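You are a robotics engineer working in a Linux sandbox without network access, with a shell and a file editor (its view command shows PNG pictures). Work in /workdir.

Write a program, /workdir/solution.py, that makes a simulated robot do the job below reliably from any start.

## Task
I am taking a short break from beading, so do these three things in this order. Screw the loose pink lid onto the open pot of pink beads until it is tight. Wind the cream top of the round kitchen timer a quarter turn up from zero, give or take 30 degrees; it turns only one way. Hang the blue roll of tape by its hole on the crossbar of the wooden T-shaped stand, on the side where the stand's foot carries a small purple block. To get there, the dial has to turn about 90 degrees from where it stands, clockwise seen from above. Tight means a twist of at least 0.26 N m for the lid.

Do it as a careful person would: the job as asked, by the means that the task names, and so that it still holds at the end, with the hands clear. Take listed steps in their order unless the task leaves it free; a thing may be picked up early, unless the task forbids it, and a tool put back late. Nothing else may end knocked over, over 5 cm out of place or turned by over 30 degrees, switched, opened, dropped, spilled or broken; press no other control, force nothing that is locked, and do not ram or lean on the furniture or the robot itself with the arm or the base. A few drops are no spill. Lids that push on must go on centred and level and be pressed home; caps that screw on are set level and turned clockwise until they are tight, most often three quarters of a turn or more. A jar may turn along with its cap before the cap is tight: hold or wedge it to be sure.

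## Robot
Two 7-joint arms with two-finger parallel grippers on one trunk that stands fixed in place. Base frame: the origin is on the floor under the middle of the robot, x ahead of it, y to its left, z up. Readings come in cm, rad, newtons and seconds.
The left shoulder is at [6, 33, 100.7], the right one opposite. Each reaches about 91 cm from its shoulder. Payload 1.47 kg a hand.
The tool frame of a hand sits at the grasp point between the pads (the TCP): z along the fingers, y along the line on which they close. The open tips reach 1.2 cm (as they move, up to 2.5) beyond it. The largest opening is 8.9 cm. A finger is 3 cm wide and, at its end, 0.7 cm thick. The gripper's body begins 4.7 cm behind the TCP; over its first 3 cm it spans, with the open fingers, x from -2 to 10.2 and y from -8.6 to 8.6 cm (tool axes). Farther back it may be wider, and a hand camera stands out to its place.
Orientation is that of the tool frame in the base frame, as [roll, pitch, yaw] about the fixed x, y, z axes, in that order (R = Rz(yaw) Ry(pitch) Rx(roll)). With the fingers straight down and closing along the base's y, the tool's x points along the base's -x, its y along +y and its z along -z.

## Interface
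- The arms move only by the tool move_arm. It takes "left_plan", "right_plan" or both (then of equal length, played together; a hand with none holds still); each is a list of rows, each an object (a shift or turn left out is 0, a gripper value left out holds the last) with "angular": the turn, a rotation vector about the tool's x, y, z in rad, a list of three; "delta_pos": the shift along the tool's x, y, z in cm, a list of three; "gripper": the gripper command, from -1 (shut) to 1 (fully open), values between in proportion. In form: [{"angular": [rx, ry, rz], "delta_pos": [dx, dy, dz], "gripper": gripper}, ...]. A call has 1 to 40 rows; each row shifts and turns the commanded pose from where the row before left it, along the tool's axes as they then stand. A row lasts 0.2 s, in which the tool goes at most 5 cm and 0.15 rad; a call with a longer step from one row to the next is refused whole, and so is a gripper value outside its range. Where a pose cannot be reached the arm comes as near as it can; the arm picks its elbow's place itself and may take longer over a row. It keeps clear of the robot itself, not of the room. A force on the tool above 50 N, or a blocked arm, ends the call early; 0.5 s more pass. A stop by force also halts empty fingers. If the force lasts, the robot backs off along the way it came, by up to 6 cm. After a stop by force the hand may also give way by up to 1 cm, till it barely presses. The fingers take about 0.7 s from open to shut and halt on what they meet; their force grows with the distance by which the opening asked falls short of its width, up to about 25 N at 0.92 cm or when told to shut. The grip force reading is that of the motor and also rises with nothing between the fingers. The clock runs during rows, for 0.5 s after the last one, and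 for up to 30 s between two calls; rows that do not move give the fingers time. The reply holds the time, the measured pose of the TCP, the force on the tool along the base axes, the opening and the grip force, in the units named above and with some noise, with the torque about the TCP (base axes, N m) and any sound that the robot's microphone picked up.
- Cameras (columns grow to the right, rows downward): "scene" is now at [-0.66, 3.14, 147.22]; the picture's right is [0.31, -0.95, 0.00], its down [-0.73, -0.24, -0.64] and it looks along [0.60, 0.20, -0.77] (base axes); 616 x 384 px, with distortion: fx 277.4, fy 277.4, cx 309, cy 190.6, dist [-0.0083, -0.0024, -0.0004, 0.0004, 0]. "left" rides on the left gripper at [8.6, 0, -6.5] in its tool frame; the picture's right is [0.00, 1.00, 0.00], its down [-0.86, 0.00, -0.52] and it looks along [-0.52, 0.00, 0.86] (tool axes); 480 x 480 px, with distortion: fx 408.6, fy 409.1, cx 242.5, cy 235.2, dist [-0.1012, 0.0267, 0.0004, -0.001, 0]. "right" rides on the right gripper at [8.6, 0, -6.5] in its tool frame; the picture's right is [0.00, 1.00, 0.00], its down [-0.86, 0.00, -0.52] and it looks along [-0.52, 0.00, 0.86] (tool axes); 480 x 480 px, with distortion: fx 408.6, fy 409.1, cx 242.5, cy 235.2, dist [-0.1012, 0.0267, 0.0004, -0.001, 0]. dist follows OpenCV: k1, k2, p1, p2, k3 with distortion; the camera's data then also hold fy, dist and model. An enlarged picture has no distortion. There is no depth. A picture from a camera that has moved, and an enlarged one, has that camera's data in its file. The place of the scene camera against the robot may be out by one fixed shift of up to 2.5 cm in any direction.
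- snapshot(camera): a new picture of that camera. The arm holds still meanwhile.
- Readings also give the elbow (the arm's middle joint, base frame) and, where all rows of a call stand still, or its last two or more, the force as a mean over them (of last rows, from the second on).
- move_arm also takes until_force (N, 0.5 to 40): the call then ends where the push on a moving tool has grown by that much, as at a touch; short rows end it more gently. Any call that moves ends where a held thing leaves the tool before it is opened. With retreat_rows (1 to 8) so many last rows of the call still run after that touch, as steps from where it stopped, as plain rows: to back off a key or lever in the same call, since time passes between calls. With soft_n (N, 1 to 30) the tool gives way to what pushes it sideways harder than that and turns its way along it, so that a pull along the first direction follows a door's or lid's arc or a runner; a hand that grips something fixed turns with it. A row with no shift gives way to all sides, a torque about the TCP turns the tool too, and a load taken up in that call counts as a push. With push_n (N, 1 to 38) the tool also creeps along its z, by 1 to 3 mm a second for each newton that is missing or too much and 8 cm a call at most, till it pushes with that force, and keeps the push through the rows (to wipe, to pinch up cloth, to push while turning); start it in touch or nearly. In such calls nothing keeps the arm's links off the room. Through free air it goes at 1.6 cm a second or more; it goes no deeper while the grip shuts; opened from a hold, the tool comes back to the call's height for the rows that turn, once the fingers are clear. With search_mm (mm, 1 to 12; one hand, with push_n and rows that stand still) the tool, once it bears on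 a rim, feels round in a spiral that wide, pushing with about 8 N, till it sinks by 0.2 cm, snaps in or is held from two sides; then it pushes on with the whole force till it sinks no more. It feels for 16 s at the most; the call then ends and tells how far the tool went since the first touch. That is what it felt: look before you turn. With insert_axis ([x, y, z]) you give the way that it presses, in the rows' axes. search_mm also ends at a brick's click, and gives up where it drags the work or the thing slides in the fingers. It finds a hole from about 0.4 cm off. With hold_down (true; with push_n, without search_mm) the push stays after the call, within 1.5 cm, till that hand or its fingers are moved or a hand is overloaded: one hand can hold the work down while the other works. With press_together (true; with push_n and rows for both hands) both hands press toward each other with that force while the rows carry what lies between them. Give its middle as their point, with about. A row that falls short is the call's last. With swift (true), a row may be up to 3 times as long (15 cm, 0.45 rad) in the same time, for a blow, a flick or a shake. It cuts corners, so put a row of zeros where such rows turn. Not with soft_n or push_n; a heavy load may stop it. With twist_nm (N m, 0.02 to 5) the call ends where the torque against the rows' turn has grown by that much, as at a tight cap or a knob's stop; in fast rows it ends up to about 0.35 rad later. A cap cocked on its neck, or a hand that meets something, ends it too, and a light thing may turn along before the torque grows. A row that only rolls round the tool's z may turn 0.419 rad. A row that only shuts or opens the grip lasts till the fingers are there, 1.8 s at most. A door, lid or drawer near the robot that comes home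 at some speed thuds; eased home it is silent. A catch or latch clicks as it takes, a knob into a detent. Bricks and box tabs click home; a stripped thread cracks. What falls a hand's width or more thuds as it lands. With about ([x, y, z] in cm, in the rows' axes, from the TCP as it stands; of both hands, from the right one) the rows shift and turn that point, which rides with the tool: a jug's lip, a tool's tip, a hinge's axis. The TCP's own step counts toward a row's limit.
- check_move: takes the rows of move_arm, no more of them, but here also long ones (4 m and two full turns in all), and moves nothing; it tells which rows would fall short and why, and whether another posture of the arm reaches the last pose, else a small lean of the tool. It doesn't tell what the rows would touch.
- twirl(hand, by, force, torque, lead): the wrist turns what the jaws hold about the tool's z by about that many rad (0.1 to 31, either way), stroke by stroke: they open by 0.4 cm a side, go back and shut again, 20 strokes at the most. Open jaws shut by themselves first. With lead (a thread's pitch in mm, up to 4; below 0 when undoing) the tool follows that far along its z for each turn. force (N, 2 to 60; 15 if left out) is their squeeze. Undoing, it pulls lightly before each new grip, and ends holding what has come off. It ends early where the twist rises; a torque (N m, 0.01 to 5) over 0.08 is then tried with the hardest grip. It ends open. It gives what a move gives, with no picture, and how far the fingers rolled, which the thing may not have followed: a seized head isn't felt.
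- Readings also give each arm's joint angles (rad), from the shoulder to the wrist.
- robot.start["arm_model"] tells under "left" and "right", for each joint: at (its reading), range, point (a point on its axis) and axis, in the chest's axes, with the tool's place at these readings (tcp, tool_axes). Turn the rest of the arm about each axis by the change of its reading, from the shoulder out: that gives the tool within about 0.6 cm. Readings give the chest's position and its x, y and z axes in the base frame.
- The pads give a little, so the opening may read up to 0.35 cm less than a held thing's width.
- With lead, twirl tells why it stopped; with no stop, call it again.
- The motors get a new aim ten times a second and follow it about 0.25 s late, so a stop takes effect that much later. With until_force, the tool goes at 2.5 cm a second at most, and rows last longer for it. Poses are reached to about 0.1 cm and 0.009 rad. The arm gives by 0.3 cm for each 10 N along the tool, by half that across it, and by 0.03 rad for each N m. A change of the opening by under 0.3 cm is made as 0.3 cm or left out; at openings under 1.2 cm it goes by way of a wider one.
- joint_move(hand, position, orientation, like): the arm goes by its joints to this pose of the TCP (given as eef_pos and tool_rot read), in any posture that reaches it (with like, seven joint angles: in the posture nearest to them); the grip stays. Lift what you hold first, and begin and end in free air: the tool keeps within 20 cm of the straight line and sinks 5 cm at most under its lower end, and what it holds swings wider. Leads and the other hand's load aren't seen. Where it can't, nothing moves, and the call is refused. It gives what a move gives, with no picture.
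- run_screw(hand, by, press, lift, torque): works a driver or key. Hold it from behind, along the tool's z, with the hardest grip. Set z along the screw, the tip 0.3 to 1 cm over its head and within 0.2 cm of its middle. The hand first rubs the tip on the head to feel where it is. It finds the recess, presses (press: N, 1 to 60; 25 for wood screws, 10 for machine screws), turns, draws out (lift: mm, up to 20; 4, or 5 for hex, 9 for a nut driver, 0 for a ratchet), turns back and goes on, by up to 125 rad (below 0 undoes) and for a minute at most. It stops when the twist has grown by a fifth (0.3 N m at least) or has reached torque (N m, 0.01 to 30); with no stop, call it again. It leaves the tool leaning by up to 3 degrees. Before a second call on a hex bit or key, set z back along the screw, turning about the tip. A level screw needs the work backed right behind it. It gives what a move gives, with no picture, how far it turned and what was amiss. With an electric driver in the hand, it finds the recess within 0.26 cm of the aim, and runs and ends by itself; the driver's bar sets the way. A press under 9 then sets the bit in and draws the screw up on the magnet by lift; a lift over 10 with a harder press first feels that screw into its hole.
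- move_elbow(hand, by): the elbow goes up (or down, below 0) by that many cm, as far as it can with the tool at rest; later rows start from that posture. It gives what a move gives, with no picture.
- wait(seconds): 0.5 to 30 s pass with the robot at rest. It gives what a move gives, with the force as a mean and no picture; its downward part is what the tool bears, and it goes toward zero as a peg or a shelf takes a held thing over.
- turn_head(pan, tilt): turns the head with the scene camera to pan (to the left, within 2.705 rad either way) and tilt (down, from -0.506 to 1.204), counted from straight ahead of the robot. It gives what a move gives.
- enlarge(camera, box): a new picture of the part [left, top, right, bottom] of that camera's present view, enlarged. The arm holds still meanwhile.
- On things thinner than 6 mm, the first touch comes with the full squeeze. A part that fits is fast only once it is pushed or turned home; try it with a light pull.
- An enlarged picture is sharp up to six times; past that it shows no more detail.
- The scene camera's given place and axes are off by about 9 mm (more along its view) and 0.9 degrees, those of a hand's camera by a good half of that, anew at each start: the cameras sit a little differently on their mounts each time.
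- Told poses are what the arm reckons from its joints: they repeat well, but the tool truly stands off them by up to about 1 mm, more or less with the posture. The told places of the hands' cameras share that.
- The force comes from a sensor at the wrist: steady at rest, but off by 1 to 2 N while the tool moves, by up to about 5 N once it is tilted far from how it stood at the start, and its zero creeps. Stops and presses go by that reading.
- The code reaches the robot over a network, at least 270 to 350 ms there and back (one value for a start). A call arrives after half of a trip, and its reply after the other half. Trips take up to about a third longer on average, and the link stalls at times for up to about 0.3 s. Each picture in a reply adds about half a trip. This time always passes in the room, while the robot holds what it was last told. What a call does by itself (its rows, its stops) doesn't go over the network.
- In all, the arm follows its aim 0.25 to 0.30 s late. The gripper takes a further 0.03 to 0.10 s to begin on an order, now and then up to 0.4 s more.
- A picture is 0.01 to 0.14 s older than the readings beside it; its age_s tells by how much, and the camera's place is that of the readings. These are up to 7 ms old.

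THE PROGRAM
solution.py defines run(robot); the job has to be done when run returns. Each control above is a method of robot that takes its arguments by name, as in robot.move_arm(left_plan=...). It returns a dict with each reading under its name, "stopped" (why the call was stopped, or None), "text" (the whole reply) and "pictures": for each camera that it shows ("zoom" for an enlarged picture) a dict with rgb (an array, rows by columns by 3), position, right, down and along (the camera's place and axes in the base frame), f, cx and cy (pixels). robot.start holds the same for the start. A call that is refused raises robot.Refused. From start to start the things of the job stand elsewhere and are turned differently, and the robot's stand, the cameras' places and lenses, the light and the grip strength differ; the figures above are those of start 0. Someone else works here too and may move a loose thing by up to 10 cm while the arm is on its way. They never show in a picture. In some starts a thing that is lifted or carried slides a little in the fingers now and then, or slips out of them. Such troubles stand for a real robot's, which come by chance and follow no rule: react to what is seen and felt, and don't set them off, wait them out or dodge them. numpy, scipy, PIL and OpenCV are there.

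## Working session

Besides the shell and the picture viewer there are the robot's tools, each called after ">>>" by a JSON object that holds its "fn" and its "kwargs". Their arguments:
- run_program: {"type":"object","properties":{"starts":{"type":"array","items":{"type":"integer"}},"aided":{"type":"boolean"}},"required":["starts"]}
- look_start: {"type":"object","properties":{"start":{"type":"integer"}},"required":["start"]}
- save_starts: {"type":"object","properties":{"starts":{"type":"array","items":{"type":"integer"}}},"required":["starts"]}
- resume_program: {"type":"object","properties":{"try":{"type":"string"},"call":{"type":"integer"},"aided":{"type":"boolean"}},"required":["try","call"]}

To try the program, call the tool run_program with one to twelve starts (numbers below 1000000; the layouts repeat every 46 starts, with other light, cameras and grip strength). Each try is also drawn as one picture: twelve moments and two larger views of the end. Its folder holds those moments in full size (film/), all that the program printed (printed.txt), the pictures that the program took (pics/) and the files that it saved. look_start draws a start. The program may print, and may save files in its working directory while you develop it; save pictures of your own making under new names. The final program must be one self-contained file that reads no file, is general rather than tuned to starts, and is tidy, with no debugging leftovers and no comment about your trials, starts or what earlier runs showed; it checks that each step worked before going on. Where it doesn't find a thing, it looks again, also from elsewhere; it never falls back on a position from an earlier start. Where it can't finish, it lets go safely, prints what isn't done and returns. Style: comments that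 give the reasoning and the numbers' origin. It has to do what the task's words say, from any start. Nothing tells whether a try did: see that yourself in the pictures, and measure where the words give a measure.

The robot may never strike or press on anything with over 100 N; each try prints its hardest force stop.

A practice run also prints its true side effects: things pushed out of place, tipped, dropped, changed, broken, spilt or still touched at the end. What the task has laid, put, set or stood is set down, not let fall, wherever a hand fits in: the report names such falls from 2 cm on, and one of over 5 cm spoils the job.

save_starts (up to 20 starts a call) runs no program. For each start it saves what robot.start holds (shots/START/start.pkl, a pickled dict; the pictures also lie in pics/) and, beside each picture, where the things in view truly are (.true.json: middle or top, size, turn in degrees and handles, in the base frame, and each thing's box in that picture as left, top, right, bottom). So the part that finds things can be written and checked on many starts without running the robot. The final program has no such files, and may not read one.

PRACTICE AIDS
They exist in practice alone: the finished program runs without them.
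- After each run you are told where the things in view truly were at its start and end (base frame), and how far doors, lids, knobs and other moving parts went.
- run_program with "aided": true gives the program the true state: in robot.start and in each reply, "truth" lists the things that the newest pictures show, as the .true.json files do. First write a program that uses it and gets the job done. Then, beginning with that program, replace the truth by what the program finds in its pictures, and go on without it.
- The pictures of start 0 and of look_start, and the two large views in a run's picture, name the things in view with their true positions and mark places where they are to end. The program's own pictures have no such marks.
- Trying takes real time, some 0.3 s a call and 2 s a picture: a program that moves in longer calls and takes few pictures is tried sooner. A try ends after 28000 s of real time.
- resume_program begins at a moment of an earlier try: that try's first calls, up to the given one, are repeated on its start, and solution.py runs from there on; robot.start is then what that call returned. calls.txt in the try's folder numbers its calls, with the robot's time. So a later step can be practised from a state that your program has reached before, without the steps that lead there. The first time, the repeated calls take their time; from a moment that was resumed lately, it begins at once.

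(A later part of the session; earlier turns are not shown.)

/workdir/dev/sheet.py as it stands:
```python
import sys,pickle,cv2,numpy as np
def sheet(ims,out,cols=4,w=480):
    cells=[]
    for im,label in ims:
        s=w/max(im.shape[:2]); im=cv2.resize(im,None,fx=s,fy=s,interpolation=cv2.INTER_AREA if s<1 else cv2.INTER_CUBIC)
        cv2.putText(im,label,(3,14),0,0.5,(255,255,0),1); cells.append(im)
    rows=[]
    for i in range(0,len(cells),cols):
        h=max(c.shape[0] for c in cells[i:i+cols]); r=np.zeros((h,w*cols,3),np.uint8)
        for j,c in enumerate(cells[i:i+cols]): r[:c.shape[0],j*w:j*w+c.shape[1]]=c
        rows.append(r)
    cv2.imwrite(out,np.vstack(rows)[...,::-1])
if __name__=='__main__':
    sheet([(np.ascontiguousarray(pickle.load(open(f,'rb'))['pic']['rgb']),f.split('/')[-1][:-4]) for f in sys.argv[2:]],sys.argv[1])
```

View /tmp/s.png

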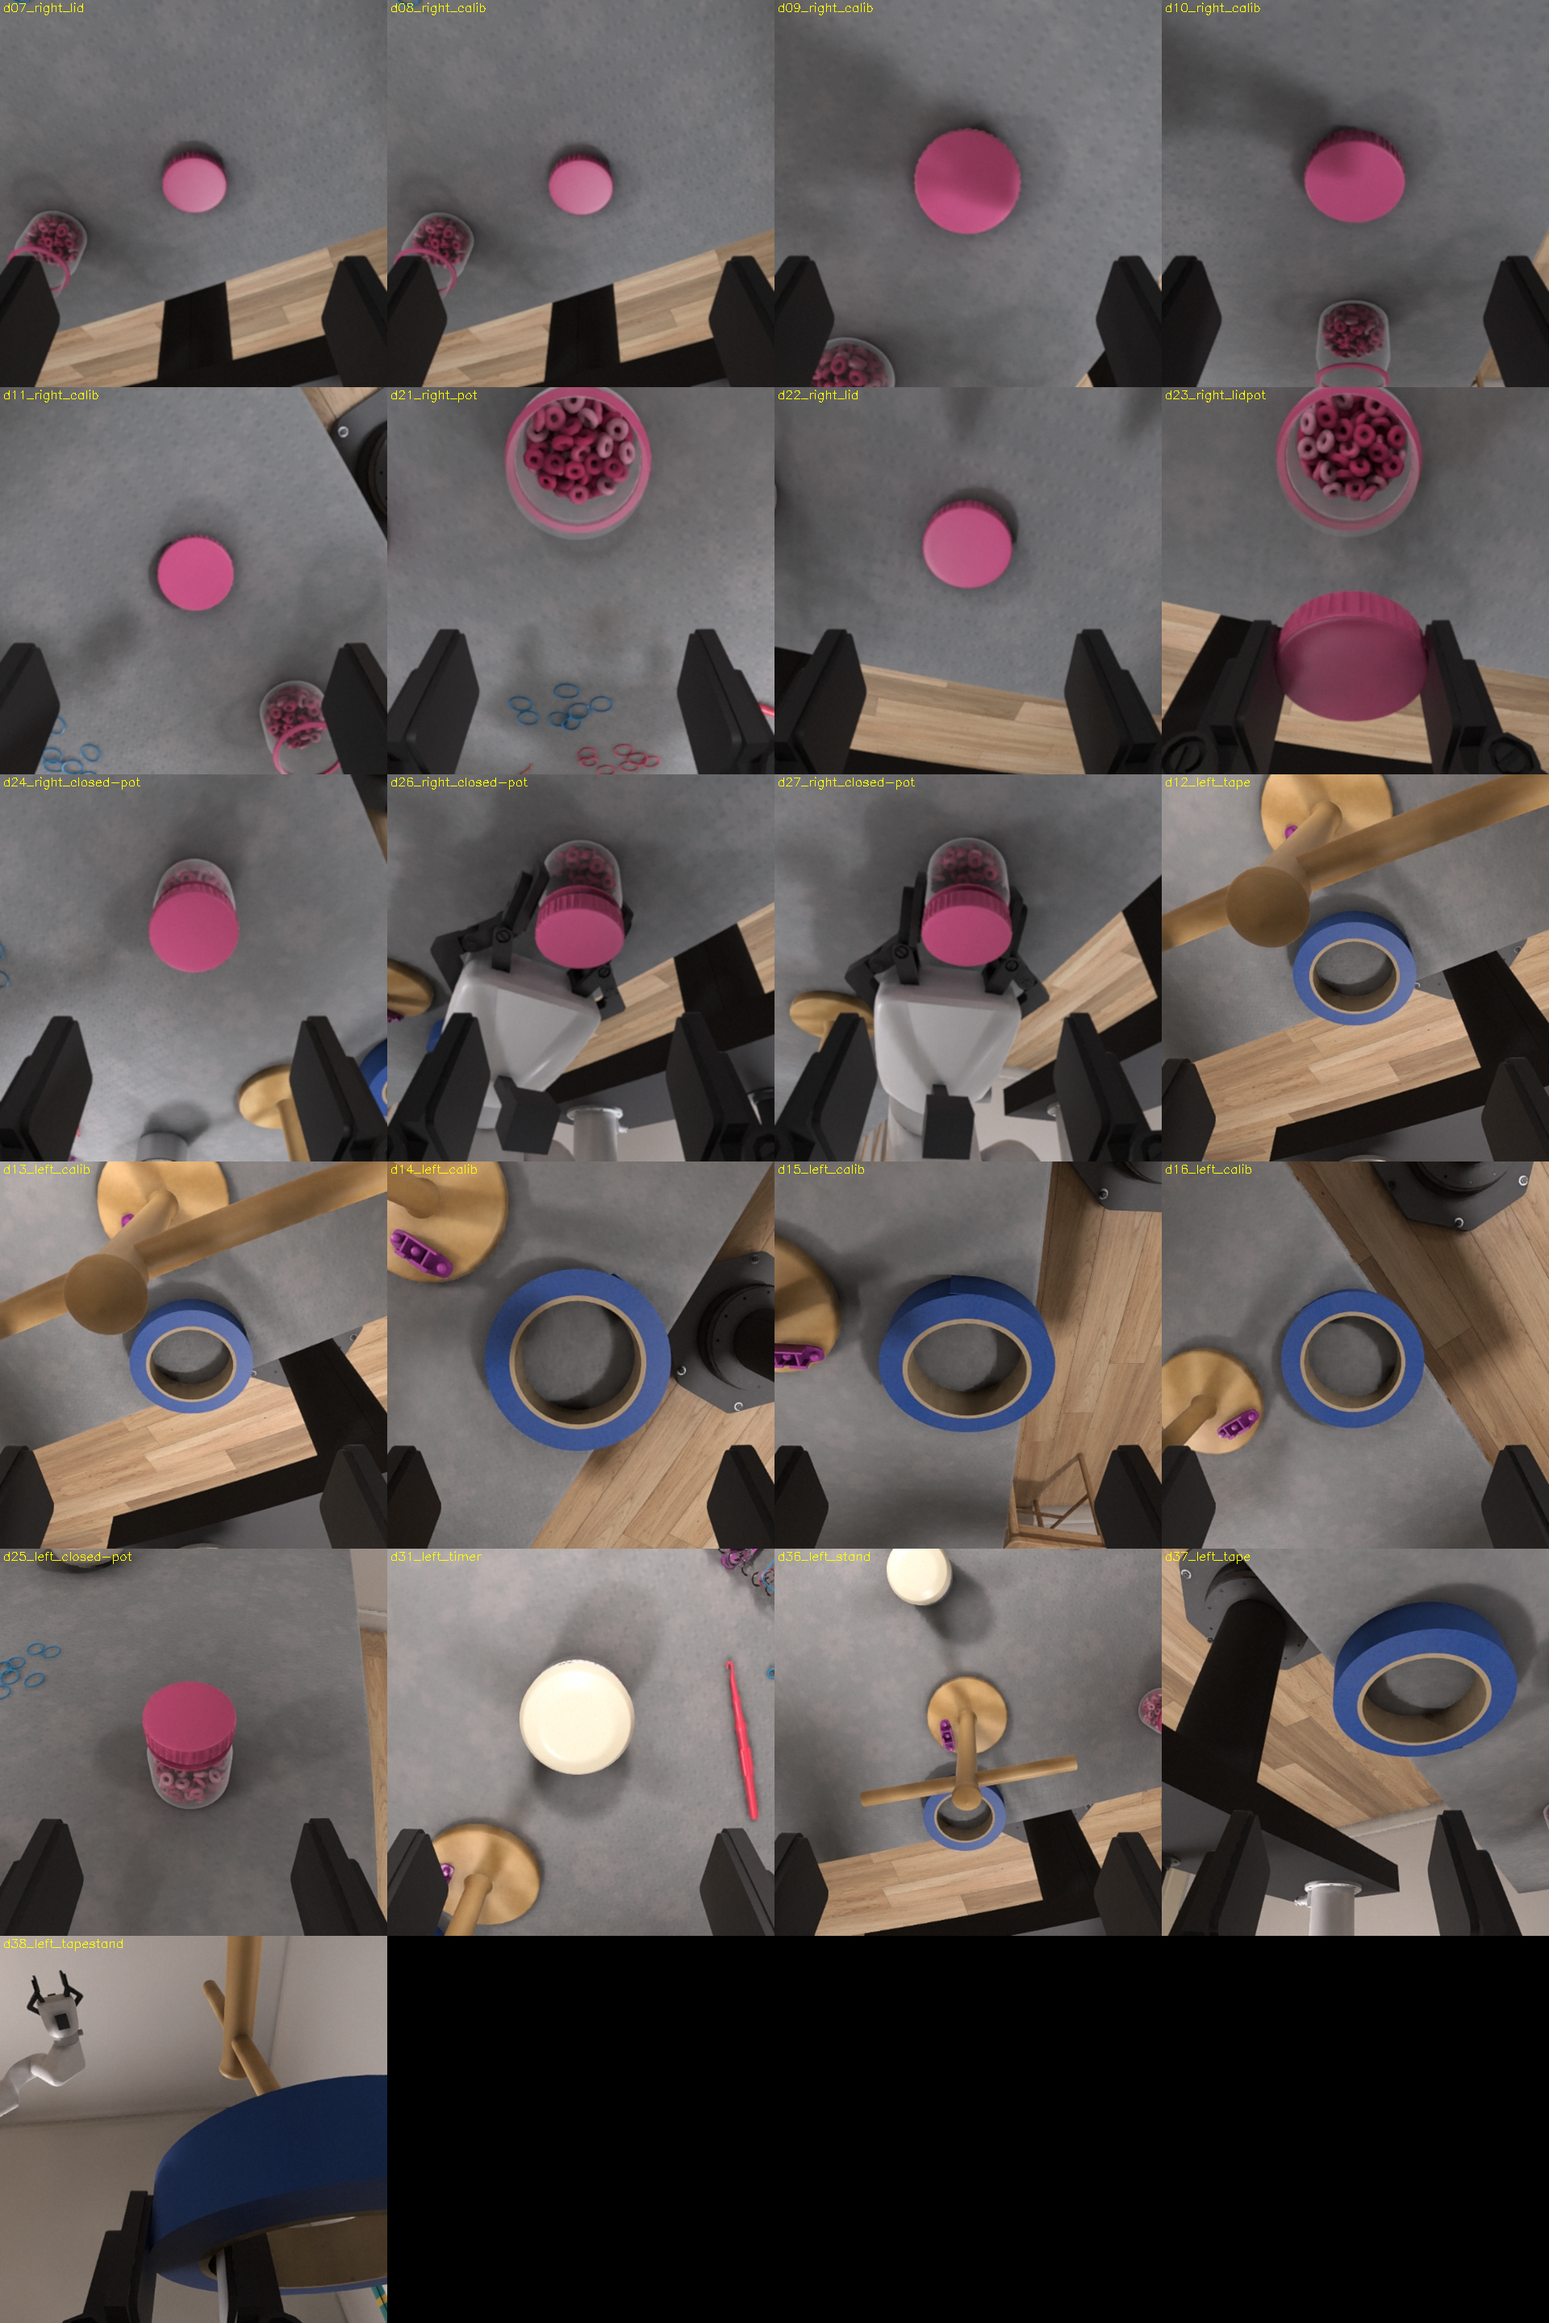

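```bash
cd /workdir && python3 - <<'EOF'
import sys; sys.path.insert(0,'dev')
from sheet import *
import glob
fs=sorted(glob.glob('runs/018_start14/d0[1-6]*.pkl'))+sorted(glob.glob('runs/018_start14/d39*.pkl')+glob.glob('runs/018_start14/d4[02]*.pkl'))+sorted(glob.glob('runs/018_start7/d0[1235]*.pkl'))+glob.glob('runs/018_start7/d4[24]*.pkl')
sheet([(np.ascontiguousarray(pickle.load(open(f,'rb'))['pic']['rgb']),f.split('/')[-1][:-4]) for f in fs],'/tmp/s.png',3,520)
EOF
```

```text
(no output)
```

View /tmp/s.png

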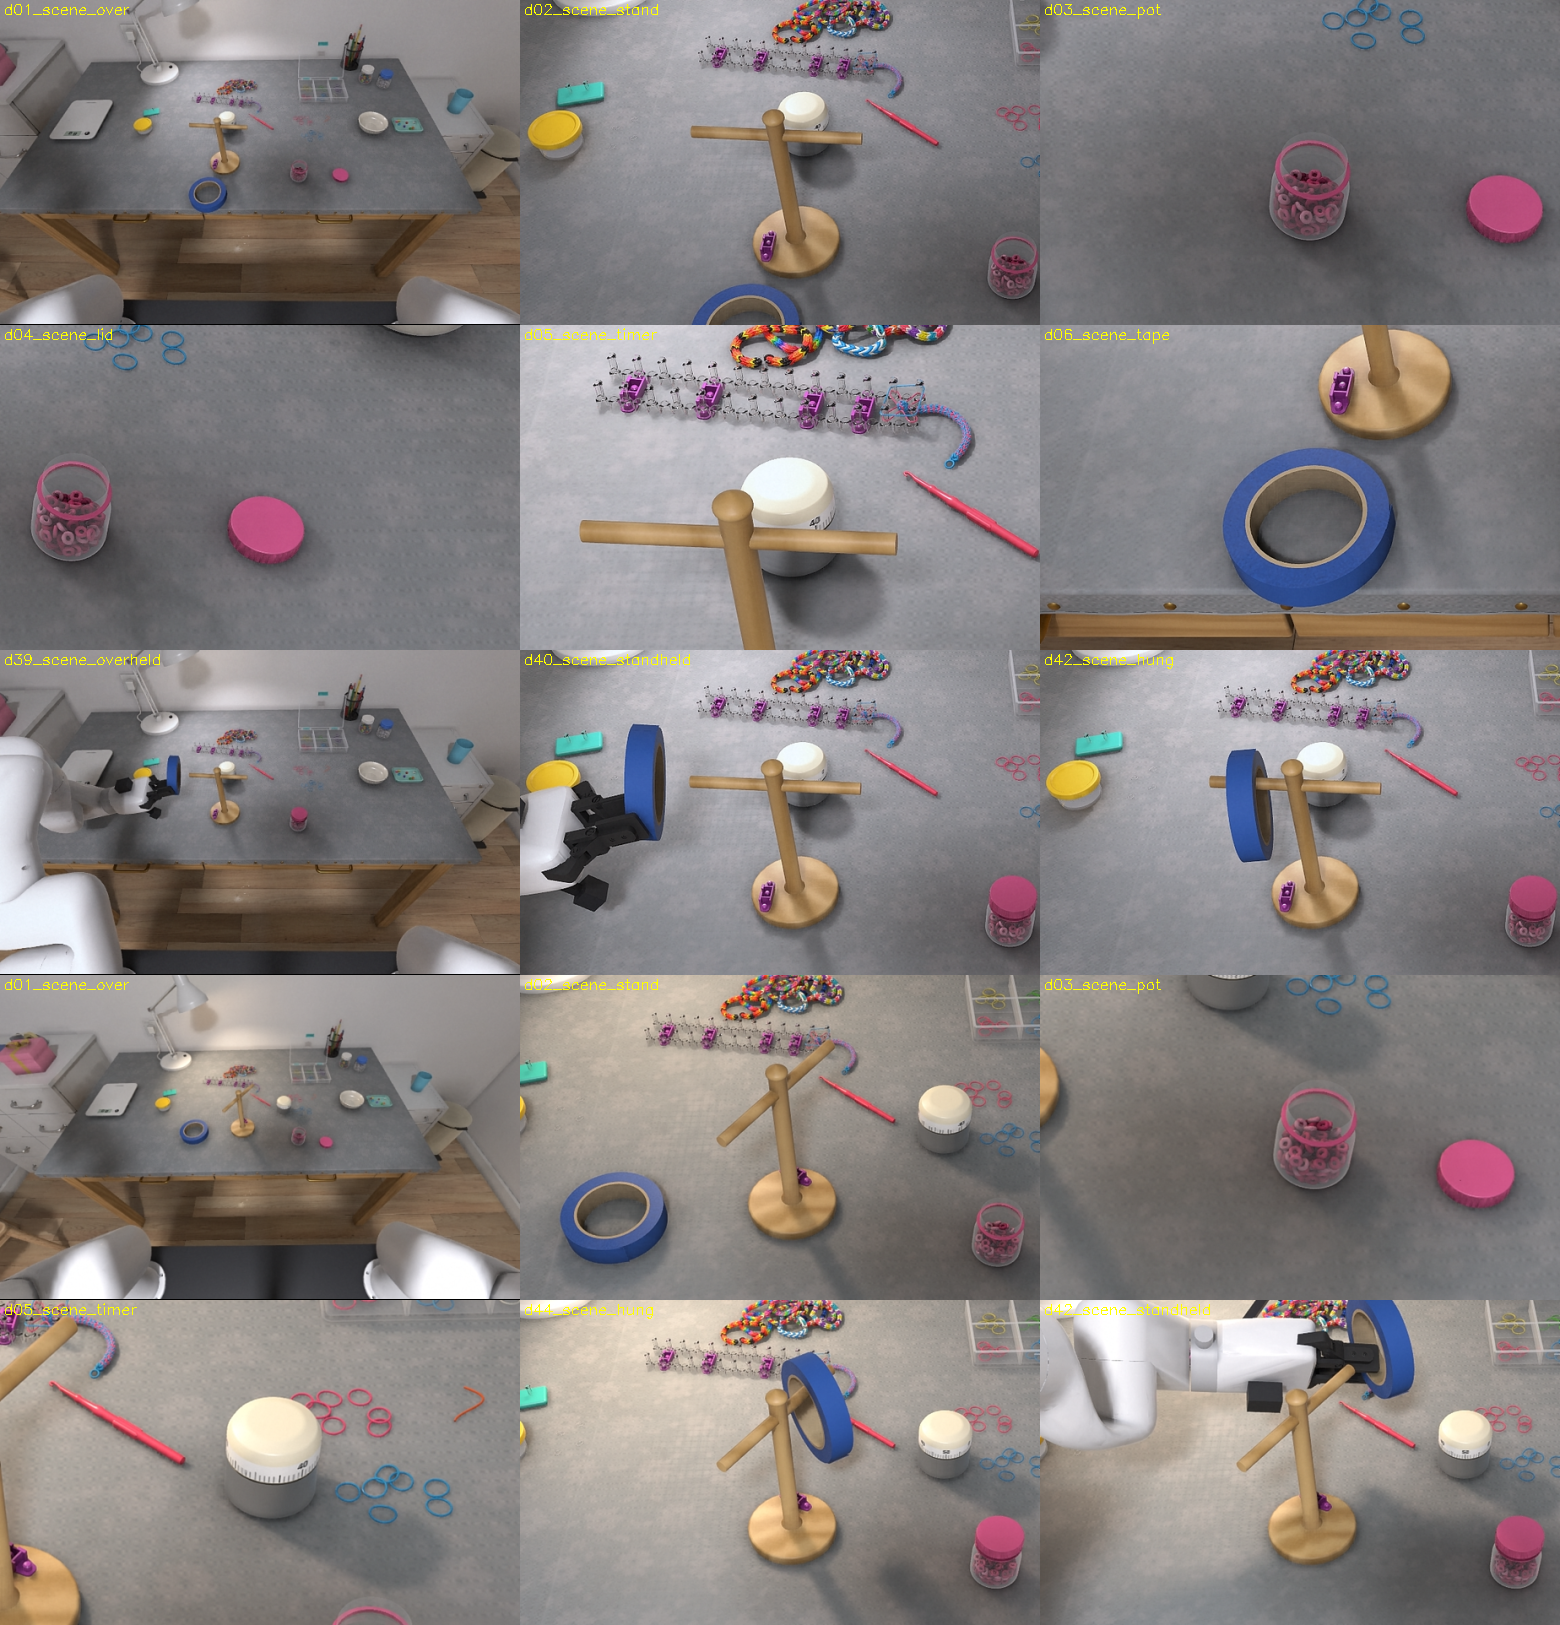

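```bash
cd /workdir && python3 - <<'EOF'
import pickle,glob,numpy as np,cv2
for f in ['d01_scene_over','d02_scene_stand','d05_scene_timer','d23_right_lidpot']:
    d=pickle.load(open(f'runs/018_start14/{f}.pkl','rb')); p=d['pic']
    print({k:(v if k!='rgb' else (v.shape,v.dtype)) for k,v in p.items()})
print(d['truth'])
im=[pickle.load(open(f,'rb'))['pic']['rgb'] for f in ['runs/018_start14/d23_right_lidpot.pkl','runs/018_start7/d21_right_pot.pkl']]
a=cv2.resize(im[0][0:220,130:350],None,fx=3,fy=3,interpolation=cv2.INTER_CUBIC)
b=cv2.resize(im[1][0:220,130:350],None,fx=3,fy=3,interpolation=cv2.INTER_CUBIC)
c=pickle.load(open('runs/018_start7/d03_scene_pot.pkl','rb'))['pic']['rgb']; c=cv2.resize(c[110:275,245:410],None,fx=4,fy=4,interpolation=cv2.INTER_CUBIC)
cv2.imwrite('/tmp/s.png',np.hstack([a,b,c])[...,::-1])
EOF
ls runs/014_start0 runs/014_start0/pics | head -30; ls runs/003_start0/pics | head -40
```

```text
{'position': array([ -0.3 ,   0.  , 147.04]), 'right': array([ 0.001, -1.   ,  0.   ]), 'down': array([-0.7838, -0.0008, -0.621 ]), 'along': array([ 6.210e-01,  7.000e-04, -7.838e-01]), 'f': 327.9, 'cx': 309.0, 'cy': 190.6, 'fy': 327.9, 'dist': array([-0.0083, -0.0024, -0.0004,  0.0004,  0.    ]), 'model': 'radial', 'age_s': 0.031, 'rgb': ((384, 616, 3), dtype('uint8'))}
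{'position': array([-3.0000e-01,  1.0000e-02,  1.4704e+02]), 'right': array([ 0.0011, -1.    ,  0.    ]), 'down': array([-0.7838, -0.0008, -0.621 ]), 'along': array([ 6.210e-01,  7.000e-04, -7.838e-01]), 'f': 959.4, 'cx': 452.0, 'cy': 280.6, 'age_s': 0.049, 'rgb': ((385, 616, 3), dtype('uint8'))}
{'position': array([-3.0000e-01,  1.0000e-02,  1.4704e+02]), 'right': array([ 0.0011, -1.    ,  0.    ]), 'down': array([-0.7838, -0.0008, -0.621 ]), 'along': array([ 6.210e-01,  7.000e-04, -7.838e-01]), 'f': 1775.8, 'cx': 533.1, 'cy': 475.0, 'age_s': 0.026, 'rgb': ((385, 616, 3), dtype('uint8'))}
{'position': array([ 56.19, -10.75,  91.8 ]), 'right': array([ 0.2584, -0.9661, -0.0018]), 'down': array([-0.8265, -0.222 ,  0.5174]), 'along': array([-0.5002, -0.1323, -0.8558]), 'f': 408.6, 'cx': 242.5, 'cy': 235.2, 'fy': 409.1, 'dist': array([-0.1012,  0.0267,  0.0004, -0.001 ,  0.    ]), 'model': 'radial', 'age_s': 0.024, 'rgb': ((480, 480, 3), dtype('uint8'))}
{'pink bead pot': {'name': 'pink bead pot', 'centre': [53.2, -11.6, 78.0], 'size': [5.2, 5.2, 6.0], 'yaw': -41.0, 'tilt': 0, 'foot_top_z': [75.0, 81.0]}, 'dial': {'name': 'dial', 'centre': [75.6, 12.9, 79.8], 'moves': 'turns', 'axis': [0.0, 0.0, -1.0], 'pivot': [75.6, 12.9, 78.9], 'now': 0.0, 'shut_open': [0.0, 355.0]}, 'masking tape': {'name': 'masking tape', 'centre': [45.5, 16.5, 76.2], 'size': [11.2, 11.2, 2.5], 'yaw': 8.0, 'tilt': 0, 'foot_top_z': [75.0, 77.5]}, "stand's bar": {'name': "stand's bar", 'top': [58.9, 17.6, 92.8], 'size': [6.0, 1.2], 'yaw': 86.0}, 'bracelet stand': {'name': 'bracelet stand', 'centre': [58.6, 12.6, 85.1], 'size': [17.0, 10.0, 20.3], 'yaw': 86.0, 'tilt': 0, 'foot_top_z': [75.0, 95.3]}, 'lid': {'name': 'lid', 'centre': [47.9, -13.1, 83.4], 'size': [4.9, 4.9, 1.2], 'yaw': -90.0, 'tilt': 0, 'foot_top_z':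 [82.8, 84.0]}, 'loom base': {'name': 'loom base', 'centre': [57.1, 15.5, 76.8], 'size': [1.4, 4.3, 0.9], 'yaw': 86.0, 'tilt': 0, 'foot_top_z': [76.3, 77.2]}, 'loose blue loom band': {'name': 'loose blue loom band', 'centre': [71.7, -21.1, 75.1], 'corners': [[72.5, -21.2, 75.1], [71.9, -20.3, 75.1], [71.0, -20.7, 75.1], [71.6, -21.9, 75.1]], 'top_z': 75.1}, 'kitchen timer': {'name': 'kitchen timer', 'centre': [75.6, 12.9, 76.7], 'size': [6.2, 6.2, 3.4], 'yaw': 71.0, 'tilt': 0, 'foot_top_z': [75.0, 78.4]}, 'tool drawer': {'name': 'tool drawer', 'centre': [59.2, -23.0, 65.1], 'handles': [[41.1, -23.0, 66.8]], 'moves': 'slides', 'axis': [-1.0, 0.0, 0.0], 'now': 0.0, 'shut_open': [0.0, 28.0]}, 'sorting bowl': {'name': 'sorting bowl', 'centre': [75.0, -40.0, 76.9], 'size': [10.4, 10.1, 3.7], 'yaw': -90.0, 'tilt': 0, 'foot_top_z': [75.0, 78.7]}, 'bead tray': {'name': 'bead tray', 'centre': [76.0, -53.5, 75.5], 'size': [10.0, 7.0, 1.1], 'yaw': -90.0, 'tilt': 0, 'foot_top_z': [75.0, 76.1]}, 'loom hook': {'name': 'loom hook', 'centre': [78.8, 0.8, 75.3], 'size': [12.8, 0.8, 0.7], 'yaw': 48.0, 'tilt': 0, 'foot_top_z': [75.0, 75.7]}, 'band box': {'name': 'band box', 'centre': [96.2, -24.5, 76.6], 'size': [19.2, 13.4, 3.1], 'yaw': -90.0, 'tilt': 0, 'foot_top_z': [75.0, 78.1]}, 'loose pink loom band': {'name': 'loose pink loom band', 'centre': [79.0, -18.0, 75.2], 'corners': [[79.9, -17.9, 75.1], [78.7, -17.3, 75.2], [78.3, -18.3, 75.2], [79.5, -18.7, 75.1]], 'top_z': 75.2}, 'end loop of the fishtail': {'name': 'end loop of the fishtail', 'centre': [84.1, 2.3, 75.2], 'corners': [[84.3, 2.4, 75.3], [83.9, 2.5, 75.1], [83.8, 2.2, 75.1], [84.2, 2.0, 75.3]], 'top_z': 75.3}, 'unfinished fishtail bracelet': {'name': 'unfinished fishtail bracelet', 'centre': [88.4, 2.9, 75.4], 'corners': [[90.1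, 3.3, 75.4], [89.4, 5.9, 76.3], [84.6, 1.9, 75.3], [86.7, 1.1, 75.3]], 'top_z': 76.3}}
runs/014_start0:
calls.txt
film
film.png
log.txt
pics
printed.txt
solution.py
truth.json

runs/014_start0/pics:
000_left.json
000_left.png
000_right.json
000_right.png
000_scene.json
000_scene.png
010_scene.json
010_scene.png
011_zoom.json
011_zoom.png
012_zoom.json
012_zoom.png
000_left.json
000_left.png
000_right.json
000_right.png
000_scene.json
000_scene.png
002_right.json
002_right.png
005_right.json
005_right.png
007_right.json
007_right.png
011_right.json
011_right.png
015_right.json
015_right.png
016_zoom.json
016_zoom.png
018_right.json
018_right.png
020_zoom.json
020_zoom.png
```

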